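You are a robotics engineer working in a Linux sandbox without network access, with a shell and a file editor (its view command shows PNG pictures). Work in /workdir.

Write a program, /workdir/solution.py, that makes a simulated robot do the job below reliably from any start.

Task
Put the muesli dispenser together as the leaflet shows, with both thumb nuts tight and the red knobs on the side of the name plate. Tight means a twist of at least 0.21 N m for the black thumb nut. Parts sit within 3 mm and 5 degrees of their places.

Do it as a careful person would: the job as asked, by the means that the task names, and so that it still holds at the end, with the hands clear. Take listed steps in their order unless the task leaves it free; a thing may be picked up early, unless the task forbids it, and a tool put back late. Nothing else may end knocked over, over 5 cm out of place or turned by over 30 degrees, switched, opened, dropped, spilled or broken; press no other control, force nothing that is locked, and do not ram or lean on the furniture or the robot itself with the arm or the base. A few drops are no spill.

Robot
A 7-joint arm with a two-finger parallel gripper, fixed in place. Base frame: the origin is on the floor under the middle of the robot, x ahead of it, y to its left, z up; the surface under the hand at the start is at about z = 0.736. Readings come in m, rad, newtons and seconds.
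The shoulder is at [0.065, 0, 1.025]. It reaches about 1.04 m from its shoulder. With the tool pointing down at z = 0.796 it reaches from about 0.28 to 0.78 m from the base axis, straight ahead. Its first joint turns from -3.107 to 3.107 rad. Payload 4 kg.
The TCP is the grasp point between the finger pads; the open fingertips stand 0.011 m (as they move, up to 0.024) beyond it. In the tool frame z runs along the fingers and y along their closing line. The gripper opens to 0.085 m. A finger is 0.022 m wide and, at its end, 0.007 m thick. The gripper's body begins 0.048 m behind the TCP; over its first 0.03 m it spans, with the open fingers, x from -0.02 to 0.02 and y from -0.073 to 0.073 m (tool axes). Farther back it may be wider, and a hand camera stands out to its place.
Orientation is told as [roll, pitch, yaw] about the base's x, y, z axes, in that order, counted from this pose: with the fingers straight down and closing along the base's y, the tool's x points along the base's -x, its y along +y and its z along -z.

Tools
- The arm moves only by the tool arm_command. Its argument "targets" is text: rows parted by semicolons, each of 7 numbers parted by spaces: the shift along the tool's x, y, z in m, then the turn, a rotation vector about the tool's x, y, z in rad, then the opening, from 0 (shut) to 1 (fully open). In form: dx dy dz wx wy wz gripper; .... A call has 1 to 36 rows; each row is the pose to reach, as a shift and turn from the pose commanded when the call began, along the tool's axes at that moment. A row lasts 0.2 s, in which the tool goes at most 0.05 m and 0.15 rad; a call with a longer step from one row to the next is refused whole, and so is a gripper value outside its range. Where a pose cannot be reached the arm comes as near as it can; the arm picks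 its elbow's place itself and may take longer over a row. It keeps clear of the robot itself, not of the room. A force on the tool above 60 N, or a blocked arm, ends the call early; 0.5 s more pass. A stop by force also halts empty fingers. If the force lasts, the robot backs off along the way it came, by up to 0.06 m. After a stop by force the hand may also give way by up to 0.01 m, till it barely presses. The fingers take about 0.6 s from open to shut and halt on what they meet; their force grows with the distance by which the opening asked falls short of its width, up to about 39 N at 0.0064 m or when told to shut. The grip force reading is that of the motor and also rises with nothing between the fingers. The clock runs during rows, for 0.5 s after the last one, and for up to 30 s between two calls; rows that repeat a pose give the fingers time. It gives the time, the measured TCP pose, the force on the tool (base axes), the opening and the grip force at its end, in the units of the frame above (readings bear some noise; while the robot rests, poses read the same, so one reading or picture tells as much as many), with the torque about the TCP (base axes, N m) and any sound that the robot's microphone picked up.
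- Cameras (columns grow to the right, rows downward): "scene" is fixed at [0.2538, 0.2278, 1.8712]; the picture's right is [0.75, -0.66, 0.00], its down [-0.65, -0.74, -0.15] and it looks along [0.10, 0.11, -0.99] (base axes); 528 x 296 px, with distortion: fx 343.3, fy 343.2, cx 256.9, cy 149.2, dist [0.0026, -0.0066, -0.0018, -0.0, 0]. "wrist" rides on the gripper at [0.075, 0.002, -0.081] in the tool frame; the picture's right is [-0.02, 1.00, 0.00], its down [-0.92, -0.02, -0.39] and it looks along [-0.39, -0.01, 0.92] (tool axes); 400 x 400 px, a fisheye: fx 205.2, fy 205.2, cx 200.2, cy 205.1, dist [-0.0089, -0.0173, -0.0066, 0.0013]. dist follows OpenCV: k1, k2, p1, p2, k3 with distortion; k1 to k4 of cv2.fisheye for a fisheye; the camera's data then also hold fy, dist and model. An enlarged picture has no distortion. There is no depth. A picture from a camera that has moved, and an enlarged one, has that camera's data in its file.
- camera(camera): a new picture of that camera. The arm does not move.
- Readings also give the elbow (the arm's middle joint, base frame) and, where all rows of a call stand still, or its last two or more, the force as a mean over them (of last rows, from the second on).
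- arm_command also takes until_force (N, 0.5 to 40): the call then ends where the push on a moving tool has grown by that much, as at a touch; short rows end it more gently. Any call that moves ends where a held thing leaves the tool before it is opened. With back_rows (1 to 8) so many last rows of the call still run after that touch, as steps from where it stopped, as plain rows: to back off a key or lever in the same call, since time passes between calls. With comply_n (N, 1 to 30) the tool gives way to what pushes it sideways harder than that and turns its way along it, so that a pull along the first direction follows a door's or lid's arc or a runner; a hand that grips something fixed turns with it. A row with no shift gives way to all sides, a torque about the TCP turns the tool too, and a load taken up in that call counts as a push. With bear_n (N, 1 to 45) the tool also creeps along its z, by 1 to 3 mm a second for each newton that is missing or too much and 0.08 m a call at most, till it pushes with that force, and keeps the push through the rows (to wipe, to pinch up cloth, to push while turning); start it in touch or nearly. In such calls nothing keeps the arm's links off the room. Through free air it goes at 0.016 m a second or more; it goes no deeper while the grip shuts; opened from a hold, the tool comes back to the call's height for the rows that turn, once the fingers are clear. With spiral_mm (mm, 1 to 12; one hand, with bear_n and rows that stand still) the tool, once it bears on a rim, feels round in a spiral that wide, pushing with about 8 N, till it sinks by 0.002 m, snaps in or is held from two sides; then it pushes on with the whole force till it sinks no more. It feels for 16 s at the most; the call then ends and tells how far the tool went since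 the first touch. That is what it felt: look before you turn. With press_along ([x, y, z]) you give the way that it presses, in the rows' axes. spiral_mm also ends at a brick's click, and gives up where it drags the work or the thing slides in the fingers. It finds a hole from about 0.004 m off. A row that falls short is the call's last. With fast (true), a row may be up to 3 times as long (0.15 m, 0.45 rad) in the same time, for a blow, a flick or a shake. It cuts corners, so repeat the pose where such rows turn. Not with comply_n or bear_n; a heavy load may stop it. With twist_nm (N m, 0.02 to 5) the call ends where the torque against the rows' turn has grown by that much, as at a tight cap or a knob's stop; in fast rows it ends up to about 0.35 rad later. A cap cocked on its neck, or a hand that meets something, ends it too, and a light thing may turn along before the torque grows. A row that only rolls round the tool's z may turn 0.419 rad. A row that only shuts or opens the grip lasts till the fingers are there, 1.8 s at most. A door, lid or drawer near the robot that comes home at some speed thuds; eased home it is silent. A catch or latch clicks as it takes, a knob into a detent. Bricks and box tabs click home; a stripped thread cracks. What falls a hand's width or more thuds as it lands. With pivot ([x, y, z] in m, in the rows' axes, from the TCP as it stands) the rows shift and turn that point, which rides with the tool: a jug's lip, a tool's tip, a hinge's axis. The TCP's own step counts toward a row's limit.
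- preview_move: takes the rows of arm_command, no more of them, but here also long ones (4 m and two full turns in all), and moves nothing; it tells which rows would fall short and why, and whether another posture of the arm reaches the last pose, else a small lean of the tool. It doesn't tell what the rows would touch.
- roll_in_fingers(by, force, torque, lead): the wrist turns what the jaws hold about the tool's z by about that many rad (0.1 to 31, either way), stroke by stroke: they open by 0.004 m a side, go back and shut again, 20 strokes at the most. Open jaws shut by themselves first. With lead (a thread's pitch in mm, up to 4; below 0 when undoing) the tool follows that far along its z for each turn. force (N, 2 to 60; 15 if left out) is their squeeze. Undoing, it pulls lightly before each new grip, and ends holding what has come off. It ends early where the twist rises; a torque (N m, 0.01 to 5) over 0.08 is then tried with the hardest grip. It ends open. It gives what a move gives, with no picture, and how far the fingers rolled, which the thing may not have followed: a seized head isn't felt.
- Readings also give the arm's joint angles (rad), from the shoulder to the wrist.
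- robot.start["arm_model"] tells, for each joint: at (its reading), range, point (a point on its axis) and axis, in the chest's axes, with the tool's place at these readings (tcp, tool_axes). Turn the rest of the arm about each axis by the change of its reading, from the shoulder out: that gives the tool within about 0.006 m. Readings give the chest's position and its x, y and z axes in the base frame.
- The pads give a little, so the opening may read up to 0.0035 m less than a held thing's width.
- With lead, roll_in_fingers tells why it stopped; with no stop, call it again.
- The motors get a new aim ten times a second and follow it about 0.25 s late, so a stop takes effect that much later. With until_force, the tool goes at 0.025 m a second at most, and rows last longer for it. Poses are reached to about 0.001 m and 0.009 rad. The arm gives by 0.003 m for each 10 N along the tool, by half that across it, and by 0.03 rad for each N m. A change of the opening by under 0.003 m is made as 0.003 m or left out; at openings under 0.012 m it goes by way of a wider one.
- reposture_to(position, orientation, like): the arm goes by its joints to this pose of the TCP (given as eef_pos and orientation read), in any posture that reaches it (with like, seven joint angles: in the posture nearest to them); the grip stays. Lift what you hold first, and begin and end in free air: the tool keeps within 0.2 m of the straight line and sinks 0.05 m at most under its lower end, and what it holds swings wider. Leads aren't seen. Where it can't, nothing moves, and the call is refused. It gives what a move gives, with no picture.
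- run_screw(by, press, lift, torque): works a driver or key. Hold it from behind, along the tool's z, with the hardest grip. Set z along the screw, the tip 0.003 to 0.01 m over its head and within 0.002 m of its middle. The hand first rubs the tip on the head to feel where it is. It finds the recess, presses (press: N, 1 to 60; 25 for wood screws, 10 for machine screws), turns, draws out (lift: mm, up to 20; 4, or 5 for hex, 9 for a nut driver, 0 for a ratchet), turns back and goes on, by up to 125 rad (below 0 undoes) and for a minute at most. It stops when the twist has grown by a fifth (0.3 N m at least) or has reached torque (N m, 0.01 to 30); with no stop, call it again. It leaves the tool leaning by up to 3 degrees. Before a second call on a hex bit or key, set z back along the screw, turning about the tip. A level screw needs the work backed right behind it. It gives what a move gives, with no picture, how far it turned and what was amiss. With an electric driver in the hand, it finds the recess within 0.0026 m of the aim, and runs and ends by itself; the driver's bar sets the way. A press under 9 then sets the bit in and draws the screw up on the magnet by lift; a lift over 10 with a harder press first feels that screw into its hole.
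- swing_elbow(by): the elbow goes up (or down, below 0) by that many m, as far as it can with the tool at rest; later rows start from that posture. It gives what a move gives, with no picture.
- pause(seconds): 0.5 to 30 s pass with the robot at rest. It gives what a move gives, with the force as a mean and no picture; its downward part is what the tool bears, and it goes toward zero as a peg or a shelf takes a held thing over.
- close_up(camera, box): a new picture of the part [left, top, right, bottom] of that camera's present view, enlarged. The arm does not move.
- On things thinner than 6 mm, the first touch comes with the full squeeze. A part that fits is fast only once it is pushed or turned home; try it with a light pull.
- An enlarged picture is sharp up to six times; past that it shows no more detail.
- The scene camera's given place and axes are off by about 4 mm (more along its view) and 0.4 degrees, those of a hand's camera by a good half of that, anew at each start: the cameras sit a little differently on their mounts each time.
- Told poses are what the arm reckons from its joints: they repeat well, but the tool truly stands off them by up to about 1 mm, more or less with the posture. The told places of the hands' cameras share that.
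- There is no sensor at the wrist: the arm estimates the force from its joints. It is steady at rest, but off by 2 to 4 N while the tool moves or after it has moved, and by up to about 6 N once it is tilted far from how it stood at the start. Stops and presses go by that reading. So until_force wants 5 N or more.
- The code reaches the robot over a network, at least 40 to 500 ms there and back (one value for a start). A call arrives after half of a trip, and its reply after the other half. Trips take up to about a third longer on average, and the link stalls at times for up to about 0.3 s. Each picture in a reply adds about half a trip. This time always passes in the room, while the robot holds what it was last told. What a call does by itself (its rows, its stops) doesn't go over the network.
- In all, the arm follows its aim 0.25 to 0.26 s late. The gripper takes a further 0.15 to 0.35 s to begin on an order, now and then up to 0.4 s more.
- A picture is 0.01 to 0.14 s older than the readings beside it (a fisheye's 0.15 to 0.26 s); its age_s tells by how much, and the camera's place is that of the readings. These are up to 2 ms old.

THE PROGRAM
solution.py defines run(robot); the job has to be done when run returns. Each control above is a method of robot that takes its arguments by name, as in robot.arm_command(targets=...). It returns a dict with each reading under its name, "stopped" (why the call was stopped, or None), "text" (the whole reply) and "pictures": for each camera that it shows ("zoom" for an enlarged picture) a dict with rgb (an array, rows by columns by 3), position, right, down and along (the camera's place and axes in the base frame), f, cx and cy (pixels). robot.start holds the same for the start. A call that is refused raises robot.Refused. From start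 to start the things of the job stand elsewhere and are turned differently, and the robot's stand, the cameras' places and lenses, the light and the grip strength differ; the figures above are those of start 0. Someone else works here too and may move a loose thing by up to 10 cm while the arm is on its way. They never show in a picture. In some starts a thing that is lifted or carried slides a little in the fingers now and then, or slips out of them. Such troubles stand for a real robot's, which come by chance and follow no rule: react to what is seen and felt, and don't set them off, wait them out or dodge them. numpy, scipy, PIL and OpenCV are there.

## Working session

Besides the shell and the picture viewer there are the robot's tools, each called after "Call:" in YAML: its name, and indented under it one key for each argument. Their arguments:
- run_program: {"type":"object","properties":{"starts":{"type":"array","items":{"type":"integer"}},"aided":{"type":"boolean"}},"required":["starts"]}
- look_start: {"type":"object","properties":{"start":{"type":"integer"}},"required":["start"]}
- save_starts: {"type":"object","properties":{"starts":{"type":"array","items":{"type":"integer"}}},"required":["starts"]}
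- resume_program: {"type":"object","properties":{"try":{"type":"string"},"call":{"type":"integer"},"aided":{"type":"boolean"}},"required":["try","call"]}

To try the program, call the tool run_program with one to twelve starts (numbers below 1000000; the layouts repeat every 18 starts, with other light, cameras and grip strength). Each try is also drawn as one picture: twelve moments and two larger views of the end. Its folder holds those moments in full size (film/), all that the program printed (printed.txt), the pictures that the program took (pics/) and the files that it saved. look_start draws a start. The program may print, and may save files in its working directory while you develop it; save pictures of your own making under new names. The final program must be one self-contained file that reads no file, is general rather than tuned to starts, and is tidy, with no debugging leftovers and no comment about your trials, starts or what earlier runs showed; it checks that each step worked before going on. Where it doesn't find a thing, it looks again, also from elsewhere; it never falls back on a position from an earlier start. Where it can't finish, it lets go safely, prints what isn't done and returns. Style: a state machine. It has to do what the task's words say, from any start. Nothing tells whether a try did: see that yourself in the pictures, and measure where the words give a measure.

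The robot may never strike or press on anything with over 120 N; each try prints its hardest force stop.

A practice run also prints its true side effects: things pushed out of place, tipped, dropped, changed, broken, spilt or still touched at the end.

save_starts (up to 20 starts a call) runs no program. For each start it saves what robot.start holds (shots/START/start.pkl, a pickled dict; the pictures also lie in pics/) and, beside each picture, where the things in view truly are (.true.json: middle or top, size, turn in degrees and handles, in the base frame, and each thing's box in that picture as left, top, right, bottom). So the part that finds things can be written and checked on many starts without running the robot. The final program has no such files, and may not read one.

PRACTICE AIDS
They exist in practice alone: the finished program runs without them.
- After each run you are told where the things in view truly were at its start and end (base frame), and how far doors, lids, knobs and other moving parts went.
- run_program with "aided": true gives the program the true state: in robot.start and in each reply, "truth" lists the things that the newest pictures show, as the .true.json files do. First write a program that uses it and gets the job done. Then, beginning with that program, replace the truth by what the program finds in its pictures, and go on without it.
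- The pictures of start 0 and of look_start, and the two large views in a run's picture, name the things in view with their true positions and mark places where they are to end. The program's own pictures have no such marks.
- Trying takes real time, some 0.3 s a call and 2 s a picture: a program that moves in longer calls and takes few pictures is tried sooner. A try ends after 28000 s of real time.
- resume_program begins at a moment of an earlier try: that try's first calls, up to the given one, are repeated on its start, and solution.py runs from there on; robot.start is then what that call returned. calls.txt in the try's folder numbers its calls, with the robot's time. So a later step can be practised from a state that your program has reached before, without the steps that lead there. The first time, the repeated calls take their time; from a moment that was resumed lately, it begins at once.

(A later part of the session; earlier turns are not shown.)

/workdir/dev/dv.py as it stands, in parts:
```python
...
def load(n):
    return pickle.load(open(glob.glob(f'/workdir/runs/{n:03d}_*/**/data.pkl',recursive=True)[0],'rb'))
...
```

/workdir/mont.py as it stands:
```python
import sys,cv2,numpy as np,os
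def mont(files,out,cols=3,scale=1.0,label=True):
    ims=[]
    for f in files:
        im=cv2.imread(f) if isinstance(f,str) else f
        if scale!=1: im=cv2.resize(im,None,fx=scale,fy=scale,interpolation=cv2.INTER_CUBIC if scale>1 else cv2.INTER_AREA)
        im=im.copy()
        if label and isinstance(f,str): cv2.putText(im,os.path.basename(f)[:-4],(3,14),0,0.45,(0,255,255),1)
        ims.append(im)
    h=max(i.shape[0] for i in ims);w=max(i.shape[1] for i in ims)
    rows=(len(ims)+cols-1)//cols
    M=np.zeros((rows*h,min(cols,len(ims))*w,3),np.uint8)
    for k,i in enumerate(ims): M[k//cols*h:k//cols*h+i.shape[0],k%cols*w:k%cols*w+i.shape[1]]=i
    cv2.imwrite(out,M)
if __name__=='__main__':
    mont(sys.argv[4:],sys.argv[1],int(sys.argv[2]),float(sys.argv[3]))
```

Call:
run_program:
  starts: [0,1,2,3,7,8,9,13,15,16]
  aided: true

```text
start 0: the program ran to its end; ended at 53 s after 40 calls; force stops 0; side effects: none; picture: runs/007_start0/film.png
truly, at the start (base frame, m): muesli dispenser base middle [0.434, 0.416, 0.81], turned -33.0 degrees; crumb pan middle [0.097, 0.465, 0.745], turned -49.0 degrees; wire grate middle [0.521, 0.098, 0.752], turned -58.0 degrees; dispenser deck middle [0.334, 0.282, 0.741], turned 160.0 degrees; portion chute middle [0.324, 0.624, 0.781], turned -127.0 degrees; paddle wheel middle [0.055, 0.697, 0.754], turned -166.0 degrees; muesli hopper middle [0.216, 0.684, 0.804], turned -48.0 degrees; muesli hopper lid middle [0.201, 0.55, 0.754], turned -2.0 degrees; portion chute middle [0.683, 0.059, 0.781], turned -175.0 degrees; paddle wheel middle [0.56, 0.211, 0.754], turned -144.0 degrees; muesli hopper middle [0.8, 0.356, 0.804], turned 71.0 degrees; muesli hopper lid middle [0.727, 0.189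, 0.754], turned 24.0 degrees; black thumb nut middle [0.154, 0.764, 0.744], turned 10.0 degrees; black thumb nut middle [0.446, 0.047, 0.744], turned -69.0 degrees
truly, at the end (base frame, m): muesli dispenser base middle [0.434, 0.416, 0.81], turned -33.0 degrees; crumb pan middle [0.097, 0.465, 0.745], turned -49.0 degrees; wire grate middle [0.521, 0.098, 0.752], turned -58.0 degrees; dispenser deck middle [0.334, 0.282, 0.741], turned 160.0 degrees; portion chute middle [0.324, 0.624, 0.781], turned -127.0 degrees; paddle wheel middle [0.055, 0.697, 0.754], turned -166.0 degrees; muesli hopper middle [0.216, 0.684, 0.804], turned -48.0 degrees; muesli hopper lid middle [0.201, 0.55, 0.754], turned -2.0 degrees; portion chute middle [0.683, 0.059, 0.781], turned -175.0 degrees; paddle wheel middle [0.56, 0.211, 0.754], turned -144.0 degrees; muesli hopper middle [0.8, 0.356, 0.804], turned 71.0 degrees; muesli hopper lid middle [0.727, 0.189, 0.754], turned 24.0 degrees; black thumb nut middle [0.154, 0.764, 0.744], turned 10.0 degrees; black thumb nut middle [0.446, 0.047, 0.744], turned -69.0 degrees; muesli dispenser leaflet middle [0.627, 0.625, 0.871], turned -43.0 degrees
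refused it found no way there; nothing moved

start 1: the program ran to its end; ended at 56 s after 40 calls; force stops 0; side effects: none; picture: runs/007_start1/film.png
truly, at the start (base frame, m): muesli dispenser base middle [0.602, 0.315, 0.819], turned 31.0 degrees; crumb pan middle [0.231, 0.412, 0.756], turned -56.0 degrees; wire grate middle [0.694, -0.062, 0.762], turned -51.0 degrees; dispenser deck middle [0.411, 0.195, 0.752], turned -49.0 degrees; portion chute middle [0.421, 0.425, 0.791], turned -147.0 degrees; paddle wheel middle [0.076, 0.602, 0.765], turned -68.0 degrees; muesli hopper middle [0.472, 0.543, 0.813], turned -89.0 degrees; muesli hopper lid middle [0.322, 0.548, 0.764], turned -147.0 degrees; portion chute middle [0.806, 0.276, 0.791], turned -70.0 degrees; paddle wheel middle [0.772, 0.078, 0.765], turned -52.0 degrees; muesli hopper middle [0.877, 0.143, 0.813], turned 96.0 degrees; muesli hopper lid middle [0.674, 0.177, 0.764], turned -36.0 degrees; black thumb nut middle [0.185, 0.645, 0.755], turned 96.0 degrees; black thumb nut middle [0.577, 0.061, 0.755], turned 110.0 degrees
truly, at the end (base frame, m): muesli dispenser base middle [0.602, 0.315, 0.819], turned 31.0 degrees; crumb pan middle [0.231, 0.412, 0.756], turned -56.0 degrees; wire grate middle [0.694, -0.062, 0.762], turned -51.0 degrees; dispenser deck middle [0.411, 0.195, 0.752], turned -49.0 degrees; portion chute middle [0.421, 0.425, 0.791], turned -147.0 degrees; paddle wheel middle [0.076, 0.602, 0.765], turned -68.0 degrees; muesli hopper middle [0.472, 0.543, 0.813], turned -89.0 degrees; muesli hopper lid middle [0.322, 0.548, 0.764], turned -147.0 degrees; portion chute middle [0.806, 0.276, 0.791], turned -70.0 degrees; paddle wheel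 middle [0.772, 0.078, 0.765], turned -52.0 degrees; muesli hopper middle [0.877, 0.143, 0.813], turned 96.0 degrees; muesli hopper lid middle [0.674, 0.177, 0.764], turned -36.0 degrees; black thumb nut middle [0.185, 0.645, 0.755], turned 96.0 degrees; black thumb nut middle [0.577, 0.061, 0.755], turned 110.0 degrees; muesli dispenser leaflet middle [0.731, 0.573, 0.87], turned -46.0 degrees

start 2: the program ran to its end; ended at 59 s after 40 calls; force stops 0; side effects: none; picture: runs/007_start2/film.png
truly, at the start (base frame, m): muesli dispenser base middle [0.57, 0.037, 0.813], turned -103.0 degrees; crumb pan middle [0.45, 0.321, 0.751], turned -105.0 degrees; wire grate middle [0.371, -0.254, 0.758], turned -86.0 degrees; dispenser deck middle [0.418, 0.037, 0.747], turned -95.0 degrees; portion chute middle [0.716, 0.033, 0.785], turned 5.0 degrees; paddle wheel middle [0.574, 0.387, 0.76], turned 5.0 degrees; muesli hopper middle [0.716, 0.23, 0.808], turned 161.0 degrees; muesli hopper lid middle [0.589, 0.253, 0.76], turned -108.0 degrees; portion chute middle [0.709, -0.137, 0.785], turned -140.0 degrees; paddle wheel middle [0.597, -0.507, 0.76], turned 113.0 degrees; muesli hopper middle [0.641, -0.252, 0.808], turned -115.0 degrees; muesli hopper lid middle [0.484, -0.258, 0.76], turned 11.0 degrees; black thumb nut middle [0.713, 0.399, 0.75], turned 121.0 degrees; black thumb nut middle [0.529, -0.377, 0.75], turned 56.0 degrees
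truly, at the end (base frame, m): muesli dispenser base middle [0.57, 0.037, 0.813], turned -103.0 degrees; crumb pan middle [0.45, 0.321, 0.751], turned -105.0 degrees; wire grate middle [0.371, -0.254, 0.758], turned -86.0 degrees; dispenser deck middle [0.418, 0.037, 0.747], turned -95.0 degrees; portion chute middle [0.716, 0.033, 0.785], turned 5.0 degrees; paddle wheel middle [0.574, 0.387, 0.76], turned 5.0 degrees; muesli hopper middle [0.716, 0.23, 0.808], turned 161.0 degrees; muesli hopper lid middle [0.589, 0.253, 0.76], turned -108.0 degrees; portion chute middle [0.709, -0.137, 0.785], turned -140.0 degrees; paddle wheel middle [0.597, -0.507, 0.76], turned 113.0 degrees; muesli hopper middle [0.641, -0.252, 0.808], turned -115.0 degrees; muesli hopper lid middle [0.484, -0.258, 0.76], turned 11.0 degrees; black thumb nut middle [0.713, 0.399, 0.75], turned 121.0 degrees; black thumb nut middle [0.529, -0.377, 0.75], turned 56.0 degrees; muesli dispenser leaflet middle [0.884, -0.043, 0.879], turned -98.0 degrees

start 3: the program ran to its end; ended at 77 s after 40 calls; force stops 0; side effects: none; picture: runs/007_start3/film.png
truly, at the start (base frame, m): muesli dispenser base middle [0.636, 0.243, 0.819], turned -86.0 degrees; crumb pan middle [0.286, 0.353, 0.757], turned -66.0 degrees; wire grate middle [0.568, -0.138, 0.764], turned -57.0 degrees; dispenser deck middle [0.465, 0.116, 0.754], turned -77.0 degrees; portion chute middle [0.248, 0.616, 0.791], turned -79.0 degrees; paddle wheel middle [0.527, 0.494, 0.766], turned 39.0 degrees; muesli hopper middle [0.434, 0.697, 0.813], turned 120.0 degrees; muesli hopper lid middle [0.425, 0.428, 0.766], turned -61.0 degrees; portion chute middle [0.688, -0.244, 0.791], turned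 43.0 degrees; paddle wheel middle [0.731, -0.144, 0.766], turned -33.0 degrees; muesli hopper middle [0.815, 0.105, 0.813], turned -50.0 degrees; muesli hopper lid middle [0.919, -0.18, 0.766], turned 179.0 degrees; black thumb nut middle [0.443, 0.569, 0.756], turned 117.0 degrees; black thumb nut middle [0.669, 0.011, 0.756], turned 69.0 degrees
truly, at the end (base frame, m): muesli dispenser base middle [0.636, 0.243, 0.819], turned -86.0 degrees; crumb pan middle [0.286, 0.353, 0.757], turned -66.0 degrees; wire grate middle [0.568, -0.138, 0.764], turned -57.0 degrees; dispenser deck middle [0.465, 0.116, 0.754], turned -77.0 degrees; portion chute middle [0.248, 0.616, 0.791], turned -79.0 degrees; paddle wheel middle [0.527, 0.494, 0.766], turned 39.0 degrees; muesli hopper middle [0.434, 0.697, 0.813], turned 120.0 degrees; muesli hopper lid middle [0.425, 0.428, 0.766], turned -61.0 degrees; portion chute middle [0.688, -0.244, 0.791], turned 43.0 degrees; paddle wheel middle [0.731, -0.144, 0.766], turned -33.0 degrees; muesli hopper middle [0.815, 0.105, 0.813], turned -50.0 degrees; muesli hopper lid middle [0.919, -0.18, 0.766], turned 179.0 degrees; black thumb nut middle [0.443, 0.569, 0.756], turned 117.0 degrees; black thumb nut middle [0.669, 0.011, 0.756], turned 69.0 degrees; muesli dispenser leaflet middle [0.836, 0.381, 0.873], turned -58.0 degrees

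start 7: the program ran to its end; ended at 64 s after 40 calls; force stops 0; side effects: none; picture: runs/007_start7/film.png
truly, at the start (base frame, m): muesli dispenser base middle [0.475, -0.234, 0.801], turned 80.0 degrees; crumb pan middle [0.347, 0.096, 0.741], turned -100.0 degrees; wire grate middle [0.275, -0.458, 0.748], turned -89.0 degrees; dispenser deck middle [0.321, -0.196, 0.738], turned -100.0 degrees; portion chute middle [0.67, -0.033, 0.775], turned -22.0 degrees; paddle wheel middle [0.477, 0.206, 0.75], turned 75.0 degrees; muesli hopper middle [0.743, 0.065, 0.796], turned 45.0 degrees; muesli hopper lid middle [0.554, 0.06, 0.75], turned -102.0 degrees; portion chute middle [0.579, -0.47, 0.775], turned 179.0 degrees; paddle wheel middle [0.359, -0.649, 0.75], turned 3.0 degrees; muesli hopper middle [0.539, -0.636, 0.796], turned 131.0 degrees; muesli hopper lid middle [0.422, -0.482, 0.75], turned -102.0 degrees; black thumb nut middle [0.716, 0.178, 0.74], turned 178.0 degrees; black thumb nut middle [0.68, -0.526, 0.74], turned 173.0 degrees; muesli dispenser leaflet middle [0.783, -0.28, 0.875], turned -99.0 degrees
truly, at the end (base frame, m): muesli dispenser base middle [0.475, -0.234, 0.801], turned 80.0 degrees; crumb pan middle [0.347, 0.096, 0.741], turned -100.0 degrees; wire grate middle [0.275, -0.458, 0.748], turned -89.0 degrees; dispenser deck middle [0.321, -0.196, 0.738], turned -100.0 degrees; portion chute middle [0.67, -0.033, 0.775], turned -22.0 degrees; paddle wheel middle [0.477, 0.206, 0.75], turned 75.0 degrees; muesli hopper middle [0.743, 0.065, 0.796], turned 45.0 degrees; muesli hopper lid middle [0.554, 0.06, 0.75], turned -102.0 degrees; portion chute middle [0.579, -0.47, 0.775], turned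 179.0 degrees; paddle wheel middle [0.359, -0.649, 0.75], turned 3.0 degrees; muesli hopper middle [0.539, -0.636, 0.796], turned 131.0 degrees; muesli hopper lid middle [0.422, -0.482, 0.75], turned -102.0 degrees; black thumb nut middle [0.716, 0.178, 0.74], turned 178.0 degrees; black thumb nut middle [0.68, -0.526, 0.74], turned 173.0 degrees; muesli dispenser leaflet middle [0.783, -0.28, 0.875], turned -99.0 degrees

start 8: the program ran to its end; ended at 66 s after 40 calls; force stops 0; side effects: none; picture: runs/007_start8/film.png
truly, at the start (base frame, m): muesli dispenser base middle [0.522, 0.229, 0.809], turned -45.0 degrees; crumb pan middle [0.233, 0.308, 0.748], turned -43.0 degrees; wire grate middle [0.615, -0.05, 0.755], turned 102.0 degrees; dispenser deck middle [0.4, 0.105, 0.745], turned 138.0 degrees; portion chute middle [0.632, 0.35, 0.782], turned 100.0 degrees; paddle wheel middle [0.235, 0.483, 0.757], turned -49.0 degrees; muesli hopper middle [0.266, 0.626, 0.803], turned -128.0 degrees; muesli hopper lid middle [0.386, 0.457, 0.757], turned -39.0 degrees; portion chute middle [0.703, 0.226, 0.782], turned -73.0 degrees; paddle wheel middle [0.754, -0.196, 0.757], turned 85.0 degrees; muesli hopper middle [0.928, -0.05, 0.803], turned -33.0 degrees; muesli hopper lid middle [0.79, 0.09, 0.757], turned -63.0 degrees; black thumb nut middle [0.481, 0.625, 0.748], turned -139.0 degrees; black thumb nut middle [0.745, -0.02, 0.748], turned -90.0 degrees; muesli dispenser leaflet middle [0.759, 0.438, 0.876], turned -48.0 degrees
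truly, at the end (base frame, m): muesli dispenser base middle [0.522, 0.229, 0.809], turned -45.0 degrees; crumb pan middle [0.233, 0.308, 0.748], turned -43.0 degrees; wire grate middle [0.615, -0.05, 0.755], turned 102.0 degrees; dispenser deck middle [0.4, 0.105, 0.745], turned 138.0 degrees; portion chute middle [0.632, 0.35, 0.782], turned 100.0 degrees; paddle wheel middle [0.235, 0.483, 0.757], turned -49.0 degrees; muesli hopper middle [0.266, 0.626, 0.803], turned -128.0 degrees; muesli hopper lid middle [0.386, 0.457, 0.757], turned -39.0 degrees; portion chute middle [0.703, 0.226, 0.782], turned -73.0 degrees; paddle wheel middle [0.754, -0.196, 0.757], turned 85.0 degrees; muesli hopper middle [0.928, -0.05, 0.803], turned -33.0 degrees; muesli hopper lid middle [0.79, 0.09, 0.757], turned -63.0 degrees; black thumb nut middle [0.481, 0.625, 0.748], turned -139.0 degrees; black thumb nut middle [0.745, -0.02, 0.748], turned -90.0 degrees; muesli dispenser leaflet middle [0.759, 0.438, 0.876], turned -48.0 degrees

start 9: the program ran to its end; ended at 65 s after 40 calls; force stops 0; side effects: none; picture: runs/007_start9/film.png
truly, at the start (base frame, m): muesli dispenser base middle [0.551, 0.161, 0.814], turned -74.0 degrees; crumb pan middle [0.311, 0.406, 0.75], turned -79.0 degrees; wire grate middle [0.5, -0.266, 0.756], turned 150.0 degrees; dispenser deck middle [0.375, 0.012, 0.746], turned 109.0 degrees; portion chute middle [0.692, 0.16, 0.785], turned 39.0 degrees; paddle wheel middle [0.478, 0.545, 0.759], turned -80.0 degrees; muesli hopper middle [0.62, 0.495, 0.808], turned 138.0 degrees; muesli hopper lid middle [0.484, 0.38, 0.758], turned -74.0 degrees; portion chute middle [0.681, -0.082, 0.785], turned -76.0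 degrees; paddle wheel middle [0.67, -0.331, 0.759], turned -176.0 degrees; muesli hopper middle [0.79, -0.195, 0.808], turned 138.0 degrees; muesli hopper lid middle [0.561, -0.073, 0.758], turned -71.0 degrees; black thumb nut middle [0.327, 0.634, 0.749], turned -59.0 degrees; black thumb nut middle [0.738, -0.055, 0.749], turned -44.0 degrees
truly, at the end (base frame, m): muesli dispenser base middle [0.551, 0.161, 0.814], turned -74.0 degrees; crumb pan middle [0.311, 0.406, 0.75], turned -79.0 degrees; wire grate middle [0.5, -0.266, 0.756], turned 150.0 degrees; dispenser deck middle [0.375, 0.012, 0.746], turned 109.0 degrees; portion chute middle [0.692, 0.16, 0.785], turned 39.0 degrees; paddle wheel middle [0.478, 0.545, 0.759], turned -80.0 degrees; muesli hopper middle [0.62, 0.495, 0.808], turned 138.0 degrees; muesli hopper lid middle [0.484, 0.38, 0.758], turned -74.0 degrees; portion chute middle [0.681, -0.082, 0.785], turned -76.0 degrees; paddle wheel middle [0.67, -0.331, 0.759], turned -176.0 degrees; muesli hopper middle [0.79, -0.195, 0.808], turned 138.0 degrees; muesli hopper lid middle [0.561, -0.073, 0.758], turned -71.0 degrees; black thumb nut middle [0.327, 0.634, 0.749], turned -59.0 degrees; black thumb nut middle [0.738, -0.055, 0.749], turned -44.0 degrees; muesli dispenser leaflet middle [0.849, 0.201, 0.884], turned -80.0 degrees

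start 13: the program ran to its end; ended at 58 s after 40 calls; force stops 0; side effects: none; picture: runs/007_start13/film.png
truly, at the start (base frame, m): muesli dispenser base middle [0.453, -0.241, 0.817], turned -112.0 degrees; crumb pan middle [0.392, 0.118, 0.752], turned -113.0 degrees; wire grate middle [0.218, -0.482, 0.759], turned -108.0 degrees; dispenser deck middle [0.294, -0.186, 0.748], turned -110.0 degrees; portion chute middle [0.645, -0.165, 0.788], turned 43.0 degrees; paddle wheel middle [0.579, 0.187, 0.761], turned 51.0 degrees; muesli hopper middle [0.698, 0.171, 0.811], turned -22.0 degrees; muesli hopper lid middle [0.537, 0.02, 0.761], turned -115.0 degrees; portion chute middle [0.616, -0.258, 0.788], turned -140.0 degrees; paddle wheel middle [0.407, -0.65, 0.761], turned 179.0 degrees; muesli hopper middle [0.529, -0.607, 0.811], turned -137.0 degrees; muesli hopper lid middle [0.375, -0.456, 0.761], turned -123.0 degrees; black thumb nut middle [0.501, 0.261, 0.751], turned -103.0 degrees; black thumb nut middle [0.317, -0.7, 0.751], turned -129.0 degrees
truly, at the end (base frame, m): muesli dispenser base middle [0.453, -0.241, 0.817], turned -112.0 degrees; crumb pan middle [0.392, 0.118, 0.752], turned -113.0 degrees; wire grate middle [0.218, -0.482, 0.759], turned -108.0 degrees; dispenser deck middle [0.294, -0.186, 0.748], turned -110.0 degrees; portion chute middle [0.645, -0.165, 0.788], turned 43.0 degrees; paddle wheel middle [0.579, 0.187, 0.761], turned 51.0 degrees; muesli hopper middle [0.698, 0.171, 0.811], turned -22.0 degrees; muesli hopper lid middle [0.537, 0.02, 0.761], turned -115.0 degrees; portion chute middle [0.616, -0.258, 0.788], turned -140.0 degrees; paddle wheel middle [0.407, -0.65, 0.761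], turned 179.0 degrees; muesli hopper middle [0.529, -0.607, 0.811], turned -137.0 degrees; muesli hopper lid middle [0.375, -0.456, 0.761], turned -123.0 degrees; black thumb nut middle [0.501, 0.261, 0.751], turned -103.0 degrees; black thumb nut middle [0.317, -0.7, 0.751], turned -129.0 degrees; muesli dispenser leaflet middle [0.769, -0.32, 0.884], turned -105.0 degrees

start 15: the program ran to its end; ended at 56 s after 40 calls; force stops 0; side effects: none; picture: runs/007_start15/film.png
truly, at the start (base frame, m): muesli dispenser base middle [0.38, 0.429, 0.807], turned -36.0 degrees; crumb pan middle [0.007, 0.512, 0.747], turned -44.0 degrees; wire grate middle [0.591, 0.033, 0.754], turned 131.0 degrees; dispenser deck middle [0.255, 0.287, 0.743], turned 137.0 degrees; portion chute middle [0.363, 0.636, 0.781], turned 85.0 degrees; paddle wheel middle [-0.111, 0.678, 0.756], turned -4.0 degrees; muesli hopper middle [0.127, 0.805, 0.802], turned 122.0 degrees; muesli hopper lid middle [0.178, 0.626, 0.755], turned -144.0 degrees; portion chute middle [0.468, 0.505, 0.781], turned -39.0 degrees; paddle wheel middle [0.739, 0.136, 0.756], turned -127.0 degrees; muesli hopper middle [0.726, 0.354, 0.802], turned -23.0 degrees; muesli hopper lid middle [0.498, 0.201, 0.755], turned -65.0 degrees; black thumb nut middle [0.091, 0.645, 0.746], turned 125.0 degrees; black thumb nut middle [0.408, 0.147, 0.746], turned 48.0 degrees
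truly, at the end (base frame, m): muesli dispenser base middle [0.38, 0.429, 0.807], turned -36.0 degrees; crumb pan middle [0.007, 0.512, 0.747], turned -44.0 degrees; wire grate middle [0.591, 0.033, 0.754], turned 131.0 degrees; dispenser deck middle [0.255, 0.287, 0.743], turned 137.0 degrees; portion chute middle [0.363, 0.636, 0.781], turned 85.0 degrees; paddle wheel middle [-0.111, 0.678, 0.756], turned -4.0 degrees; muesli hopper middle [0.127, 0.805, 0.802], turned 122.0 degrees; muesli hopper lid middle [0.178, 0.626, 0.755], turned -144.0 degrees; portion chute middle [0.468, 0.505, 0.781], turned -39.0 degrees; paddle wheel middle [0.739, 0.136, 0.756], turned -127.0 degrees; muesli hopper middle [0.726, 0.354, 0.802], turned -23.0 degrees; muesli hopper lid middle [0.498, 0.201, 0.755], turned -65.0 degrees; black thumb nut middle [0.091, 0.645, 0.746], turned 125.0 degrees; black thumb nut middle [0.408, 0.147, 0.746], turned 48.0 degrees
refused it found no way there; nothing moved

start 16: the program ran to its end; ended at 61 s after 40 calls; force stops 0; side effects: none; picture: runs/007_start16/film.png
truly, at the start (base frame, m): muesli dispenser base middle [0.375, 0.383, 0.801], turned -43.0 degrees; crumb pan middle [0.067, 0.449, 0.741], turned 155.0 degrees; wire grate middle [0.569, 0.036, 0.747], turned -40.0 degrees; dispenser deck middle [0.28, 0.273, 0.737], turned -39.0 degrees; portion chute middle [-0.055, 0.564, 0.774], turned 28.0 degrees; paddle wheel middle [0.315, 0.666, 0.75], turned 87.0 degrees; muesli hopper middle [0.196, 0.737, 0.795], turned 19.0 degrees; muesli hopper lid middle [0.235, 0.546, 0.749], turned -28.0 degrees; portion chute middle [0.5, 0.502, 0.774], turned -137.0 degrees; paddle wheel middle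 [0.845, 0.191, 0.75], turned 49.0 degrees; muesli hopper middle [0.721, 0.088, 0.795], turned -144.0 degrees; muesli hopper lid middle [0.557, 0.197, 0.749], turned -57.0 degrees; black thumb nut middle [0.138, 0.627, 0.74], turned 52.0 degrees; black thumb nut middle [0.434, 0.108, 0.74], turned -85.0 degrees
truly, at the end (base frame, m): muesli dispenser base middle [0.375, 0.383, 0.801], turned -43.0 degrees; crumb pan middle [0.067, 0.449, 0.741], turned 155.0 degrees; wire grate middle [0.569, 0.036, 0.747], turned -40.0 degrees; dispenser deck middle [0.28, 0.273, 0.737], turned -39.0 degrees; portion chute middle [-0.055, 0.564, 0.774], turned 28.0 degrees; paddle wheel middle [0.315, 0.666, 0.75], turned 87.0 degrees; muesli hopper middle [0.196, 0.737, 0.795], turned 19.0 degrees; muesli hopper lid middle [0.235, 0.546, 0.749], turned -28.0 degrees; portion chute middle [0.5, 0.502, 0.774], turned -137.0 degrees; paddle wheel middle [0.845, 0.191, 0.75], turned 49.0 degrees; muesli hopper middle [0.721, 0.088, 0.795], turned -144.0 degrees; muesli hopper lid middle [0.557, 0.197, 0.749], turned -57.0 degrees; black thumb nut middle [0.138, 0.627, 0.74], turned 52.0 degrees; black thumb nut middle [0.434, 0.108, 0.74], turned -85.0 degrees
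refused it found no way there; nothing moved
```

```bash
cd /workdir/dev; python3 -c "
from dv import *
L=[];S=[]
for f in sorted(glob.glob('/workdir/runs/00[67]_*/data.pkl')):
    P=pickle.load(open(f,'rb'))['pics']
    L+=[p['rgb'][:,66:462,::-1] for p in P if p['tag']=='leaflet']
    s=[p['rgb'][:,:,::-1] for p in P if p['tag']=='survey']
    if f.split('/')[-2][9:] in('11','3','16'): S+=s
mont(L,'../tmp/a.png',4);mont(S,'../tmp/b.png',10,0.45)
"
```

```text
(no output)
```

View /workdir/tmp/a.png

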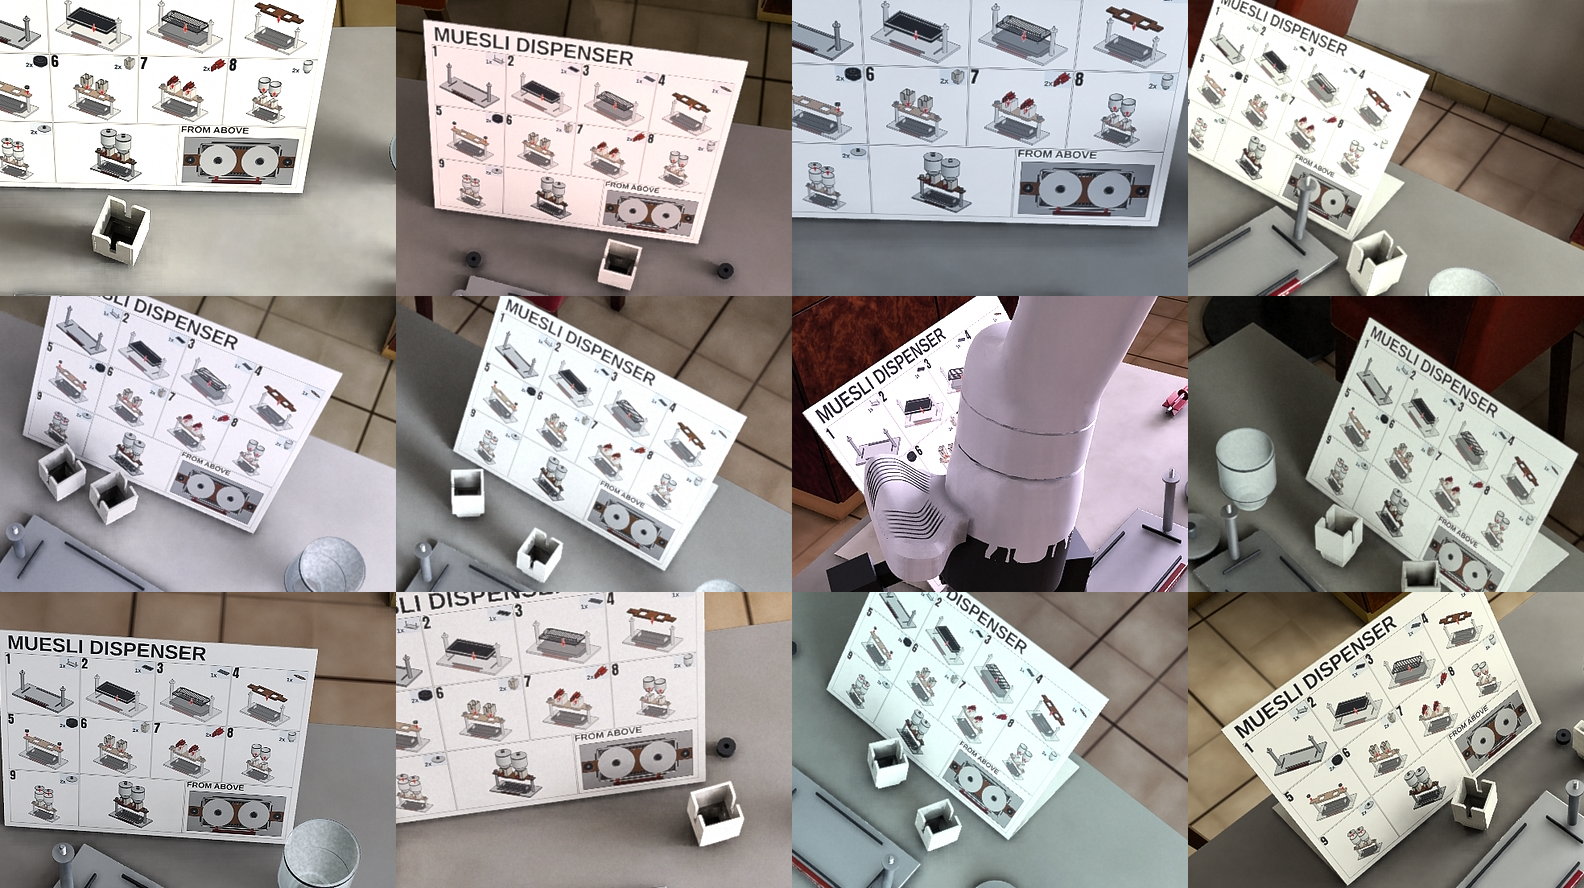

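View /workdir/tmp/b.png

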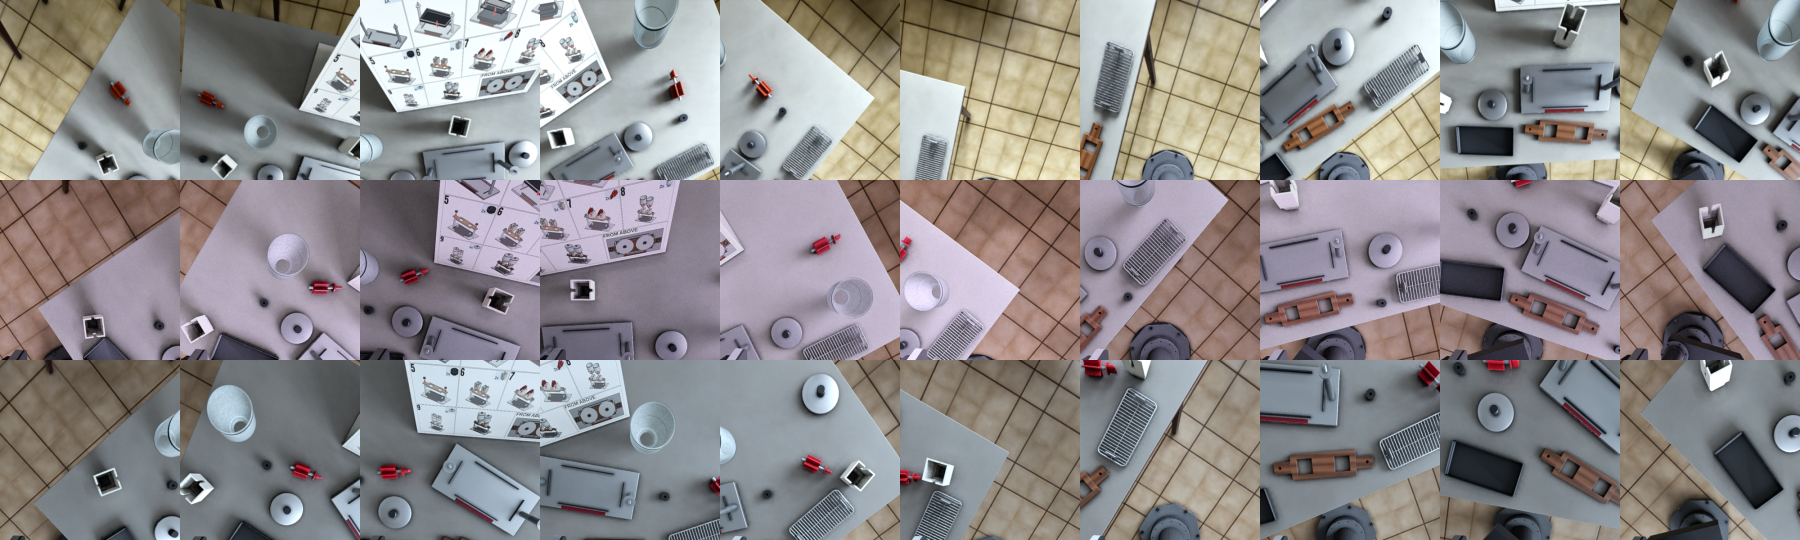

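```bash
cd /workdir && ls -la . src dev && cat src/a_geom.py src/b_shape.py
```

```text
.:
total 76
drwxr-xr-x  9 agent agent  4096 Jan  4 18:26 .
drwxr-xr-x 22 root  root   4096 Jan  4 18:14 ..
drwxr-xr-x  2 agent agent  4096 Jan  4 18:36 dev
-rw-r--r--  1 agent agent   810 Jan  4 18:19 mont.py
drwxr-xr-x  2 agent agent  4096 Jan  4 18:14 pics
drwxr-xr-x 18 agent agent  4096 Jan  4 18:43 runs
drwxr-xr-x 20 agent agent  4096 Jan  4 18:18 shots
-rw-r--r--  1 agent agent 35745 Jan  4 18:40 solution.py
drwxr-xr-x  2 agent agent  4096 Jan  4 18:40 src
drwxr-xr-x  3 agent agent  4096 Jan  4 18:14 start0
drwxr-xr-x  2 agent agent  4096 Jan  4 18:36 tmp

dev:
total 32
drwxr-xr-x 2 agent agent 4096 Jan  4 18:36 .
drwxr-xr-x 9 agent agent 4096 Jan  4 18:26 ..
-rw-r--r-- 1 agent agent 1415 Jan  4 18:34 dv.py
-rw-r--r-- 1 agent agent 7830 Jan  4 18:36 mdl.py
-rw-r--r-- 1 agent agent 2583 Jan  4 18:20 x0.py
-rw-r--r-- 1 agent agent 5307 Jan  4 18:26 x1.py

src:
total 44
drwxr-xr-x 2 agent agent 4096 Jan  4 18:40 .
drwxr-xr-x 9 agent agent 4096 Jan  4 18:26 ..
-rw-r--r-- 1 agent agent 2052 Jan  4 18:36 a_geom.py
-rw-r--r-- 1 agent agent 7558 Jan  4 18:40 b_shape.py
-rw-r--r-- 1 agent agent 7946 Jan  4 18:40 c_parts.py
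-rw-r--r-- 1 agent agent 7948 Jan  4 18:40 d_vision.py
-rw-r--r-- 1 agent agent 7328 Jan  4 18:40 f_arm.py
import math

import cv2
import numpy as np
from scipy.spatial import ConvexHull
from scipy.spatial.transform import Rotation

MM = 0.001
DEG = math.pi / 180
UP = np.array([0.0, 0.0, 1.0])


# ------------------------------------------------------------------ geometry

def unit(v):
    v = np.asarray(v, float)
    return v / np.maximum(np.linalg.norm(v, axis=-1, keepdims=True), 1e-12)


def norm(v):
    return float(np.linalg.norm(v))


def wrap(angle, period=2 * math.pi):
    return (angle + period / 2) % period - period / 2


def turn(vector):
    """Rotation matrix of a rotation vector."""
    return cv2.Rodrigues(np.asarray(vector, float))[0]


def turn_vector(matrix):
    return Rotation.from_matrix(matrix).as_rotvec()


def frame(position=(0, 0, 0), rotation=None):
    pose = np.eye(4)
    pose[:3, 3] = position
    if rotation is not None:
        pose[:3, :3] = rotation
    return pose


def upright(position, yaw=0.0):
    return frame(position, turn(UP * yaw))


def inverse(pose):
    return frame(-pose[:3, :3].T @ pose[:3, 3], pose[:3, :3].T)


def carry(pose, points):
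    """Points given in a frame, told in that frame's parent."""
    return np.asarray(points, float) @ pose[:3, :3].T + pose[:3, 3]


def shifted(pose, shift):
    return frame(pose[:3, 3] + shift, pose[:3, :3])


def raised(pose, height):
    return shifted(pose, UP * height)


def yaw_of(pose):
    return math.atan2(pose[1, 0] - pose[0, 1], pose[0, 0] + pose[1, 1])


def lean_of(pose):
    return math.acos(np.clip(pose[2, 2], -1, 1))


def shortest_turn(start, end):
    """Rotation vector that takes one direction into another."""
    axis = np.cross(start, end)
    return unit(axis) * math.atan2(norm(axis), np.dot(start, end))


def gap_between(a, b):
    """Distance and angle between two poses."""
    return norm(a[:3, 3] - b[:3, 3]), norm(turn_vector(a[:3, :3].T @ b[:3, :3]))


def blend(a, b, share):
    spin = turn_vector(a[:3, :3].T @ b[:3, :3])
    return frame(a[:3, 3] + share * (b[:3, 3] - a[:3, 3]), a[:3, :3] @ turn(spin * share))


# -------------------------------------------------------------------- shapes

PLAIN, DARK, WHITE, RED, HAND = range(5)


def circle(radius, sides=48):
    angles = np.arange(sides) * 2 * math.pi / sides
    return radius * np.stack([np.cos(angles), np.sin(angles)], 1)


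def oblong(half_x, half_y, corner=0.0):
    """Outline of a rectangle, anticlockwise, its corners rounded or not."""
    points = []
    for k, (sx, sy) in enumerate(((1, 1), (-1, 1), (-1, -1), (1, -1))):
        for angle in (k + np.linspace(0, 1, 4 if corner else 1)) * math.pi / 2:
            points.append((sx * (half_x - corner) + corner * math.cos(angle),
                           sy * (half_y - corner) + corner * math.sin(angle)))
    return np.array(points)


def level(outline, z):
    return np.column_stack([outline, np.full(len(outline), float(z))])


def along_line(corners, spacing, closed=False):
    """Evenly spaced points on a polyline, and its direction at each."""
    corners = np.asarray(corners, float)
    if closed:
        corners = np.vstack([corners, corners[:1]])
    steps = np.diff(corners, axis=0)
    ends = np.cumsum(np.linalg.norm(steps, axis=1))
    count = max(1, int(ends[-1] / spacing + 0.537))
    at = (np.arange(count) + 0.5) * ends[-1] / count
    piece = np.searchsorted(ends, at)
    directions = unit(steps[piece])
    return corners[piece + 1] - directions * (ends[piece] - at)[:, None], directions


class Shape:
    """A thing's form in mm: convex solids, and points on the edges that a camera may see."""

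    def __init__(self, spacing):
        self.spacing = spacing
        self.solids = []
        self.points = np.zeros((0, 3))
        self.directions = np.zeros((0, 3))
        self.radii = np.zeros(0)
        self.always = np.zeros(0, bool)
        self.centre, self.reach = np.zeros(3), 0.0

    def edge(self, corners, closed=False, radius=0.0, always=False, spacing=None):
        """A sharp edge, or both sides of a rod. With always, the thing itself never hides it."""
        points, directions = along_line(corners, spacing or self.spacing, closed)
        for side in (radius, -radius) if radius else (0.0,):
            self.points = np.vstack([self.points, points])
            self.directions = np.vstack([self.directions, directions])
            self.radii = np.append(self.radii, np.full(len(points), side))
            self.always = np.append(self.always, np.full(len(points), always))

    def solid(self, corners, paint):
        planes = np.unique(ConvexHull(corners).equations.round(4), axis=0)
        centre = (corners.min(0) + corners.max(0)) / 2
        self.solids.append((planes, paint, centre, np.linalg.norm(corners - centre, axis=1).max(), corners))
        every = np.vstack([solid[4] for solid in self.solids])
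        self.centre = (every.min(0) + every.max(0)) / 2
        self.reach = np.linalg.norm(every - self.centre, axis=1).max()

    def prism(self, foot, top, paint=PLAIN, place=np.eye(4), ribs=True, spacing=None):
        foot, top = carry(place, foot), carry(place, top)
        self.solid(np.vstack([foot, top]), paint)
        self.edge(foot, closed=True, spacing=spacing)
        self.edge(top, closed=True, spacing=spacing)
        for rib in zip(foot, top) if ribs else ():
            self.edge(rib, spacing=spacing)

    def block(self, x, y, z, paint=PLAIN, place=np.eye(4), rounding=0.0):
        low, high = np.sort([x, y, z]).T + np.array([[rounding], [-rounding]])
        outline = oblong(*(high - low)[:2] / 2) + (high + low)[:2] / 2
        foot, top = level(outline, low[2]), level(outline, high[2])
        if not rounding:
            self.prism(foot, top, paint, place)
            return
        ball = rounding * unit(np.mgrid[-1:2, -1:2, -1:2].reshape(3, -1).T)
        self.solid(carry(place, (np.vstack([foot, top])[:, None] + ball).reshape(-1, 3)), paint)
        for k in range(4):
            for rod in ((foot[k - 1], foot[k]), (top[k - 1], top[k]), (foot[k], top[k])):
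                self.edge(carry(place, rod), radius=rounding)

    def drum(self, radius, z, paint=PLAIN, place=np.eye(4), top_radius=None, spacing=None):
        sides = 72 if radius > 30 else 36
        foot, top = level(circle(radius, sides), z[0]), level(circle(top_radius or radius, sides), z[1])
        self.prism(foot, top, paint, place, ribs=False, spacing=spacing)
        if top_radius is None:
            self.edge(carry(place, [(0, 0, z[0]), (0, 0, z[1])]), radius=radius, spacing=spacing)


class Body:
    """A shape at a place and in a size."""

    def __init__(self, kind, shape, pose, size=1.0):
        self.kind, self.shape, self.pose, self.size = kind, shape, pose, size

    def at(self, pose):
        return Body(self.kind, self.shape, pose, self.size)

    def point(self, local):
        return carry(self.pose, np.asarray(local, float) * self.size * MM)

    def local(self, points):
        return carry(inverse(self.pose), points) / (self.size * MM)

    def seat(self, local, yaw=0.0):
        """The pose at a point of the body, turned about the body's z."""
        return self.pose @ upright(np.asarray(local, float) * self.size * MM, yaw)

    @property
    def position(self):
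        return self.pose[:3, 3]

    @property
    def centre(self):
        return self.point(self.shape.centre)

    @property
    def reach(self):
        return self.shape.reach * self.size * MM

    def first_hits(self, eye, rays, depth, paint):
        """Lower depth, and set paint, where the unit rays from the eye meet this body first."""
        origin, rays = self.local(eye), rays @ self.pose[:3, :3]
        for planes, colour, centre, reach, _ in self.shape.solids:
            offset = centre - origin
            near = np.flatnonzero(offset @ offset - (rays @ offset) ** 2 < reach ** 2)
            if not near.size:
                continue
            slope = rays[near] @ planes[:, :3].T + 1e-12
            cut = -(planes[:, :3] @ origin + planes[:, 3]) / slope * self.size * MM
            enter = np.where(slope < 0, cut, -np.inf).max(1)
            hit = (enter > 0) & (enter < np.where(slope > 0, cut, np.inf).min(1)) & (enter < depth[near])
            depth[near[hit]], paint[near[hit]] = enter[hit], colour

    def distance_to(self, points, limit):
        """A lower bound on the distance from the points, no more than the limit."""
        scale = self.size * MM
        points, least = self.local(points), limit / scale
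        points = points[np.linalg.norm(points - self.shape.centre, axis=1) < self.shape.reach + least]
        for planes, _, _, _, corners in self.shape.solids if len(points) else ():
            outside = np.maximum(np.maximum(corners.min(0) - points, points - corners.max(0)), 0)
            rough = np.linalg.norm(outside, axis=1)
            near = rough <= max(least, 0)
            if near.any():
                depth = (points[near] @ planes[:, :3].T + planes[:, 3]).max(1)
                least = min(least, np.where(depth > 0, np.maximum(depth, rough[near]), depth).min())
        return least * scale

    def skin(self):
        return self.point(self.shape.points)


def clearance(body, others, limit=0.02):
    """How near a body comes to any of the others, up to the limit."""
    least, skin = limit, body.skin()
    for other in others:
        if norm(other.centre - body.centre) < other.reach + body.reach + least:
            least = other.distance_to(skin, least)
            if least < 0:
                break
            least = body.distance_to(other.skin()[::2], least)
    return least
```

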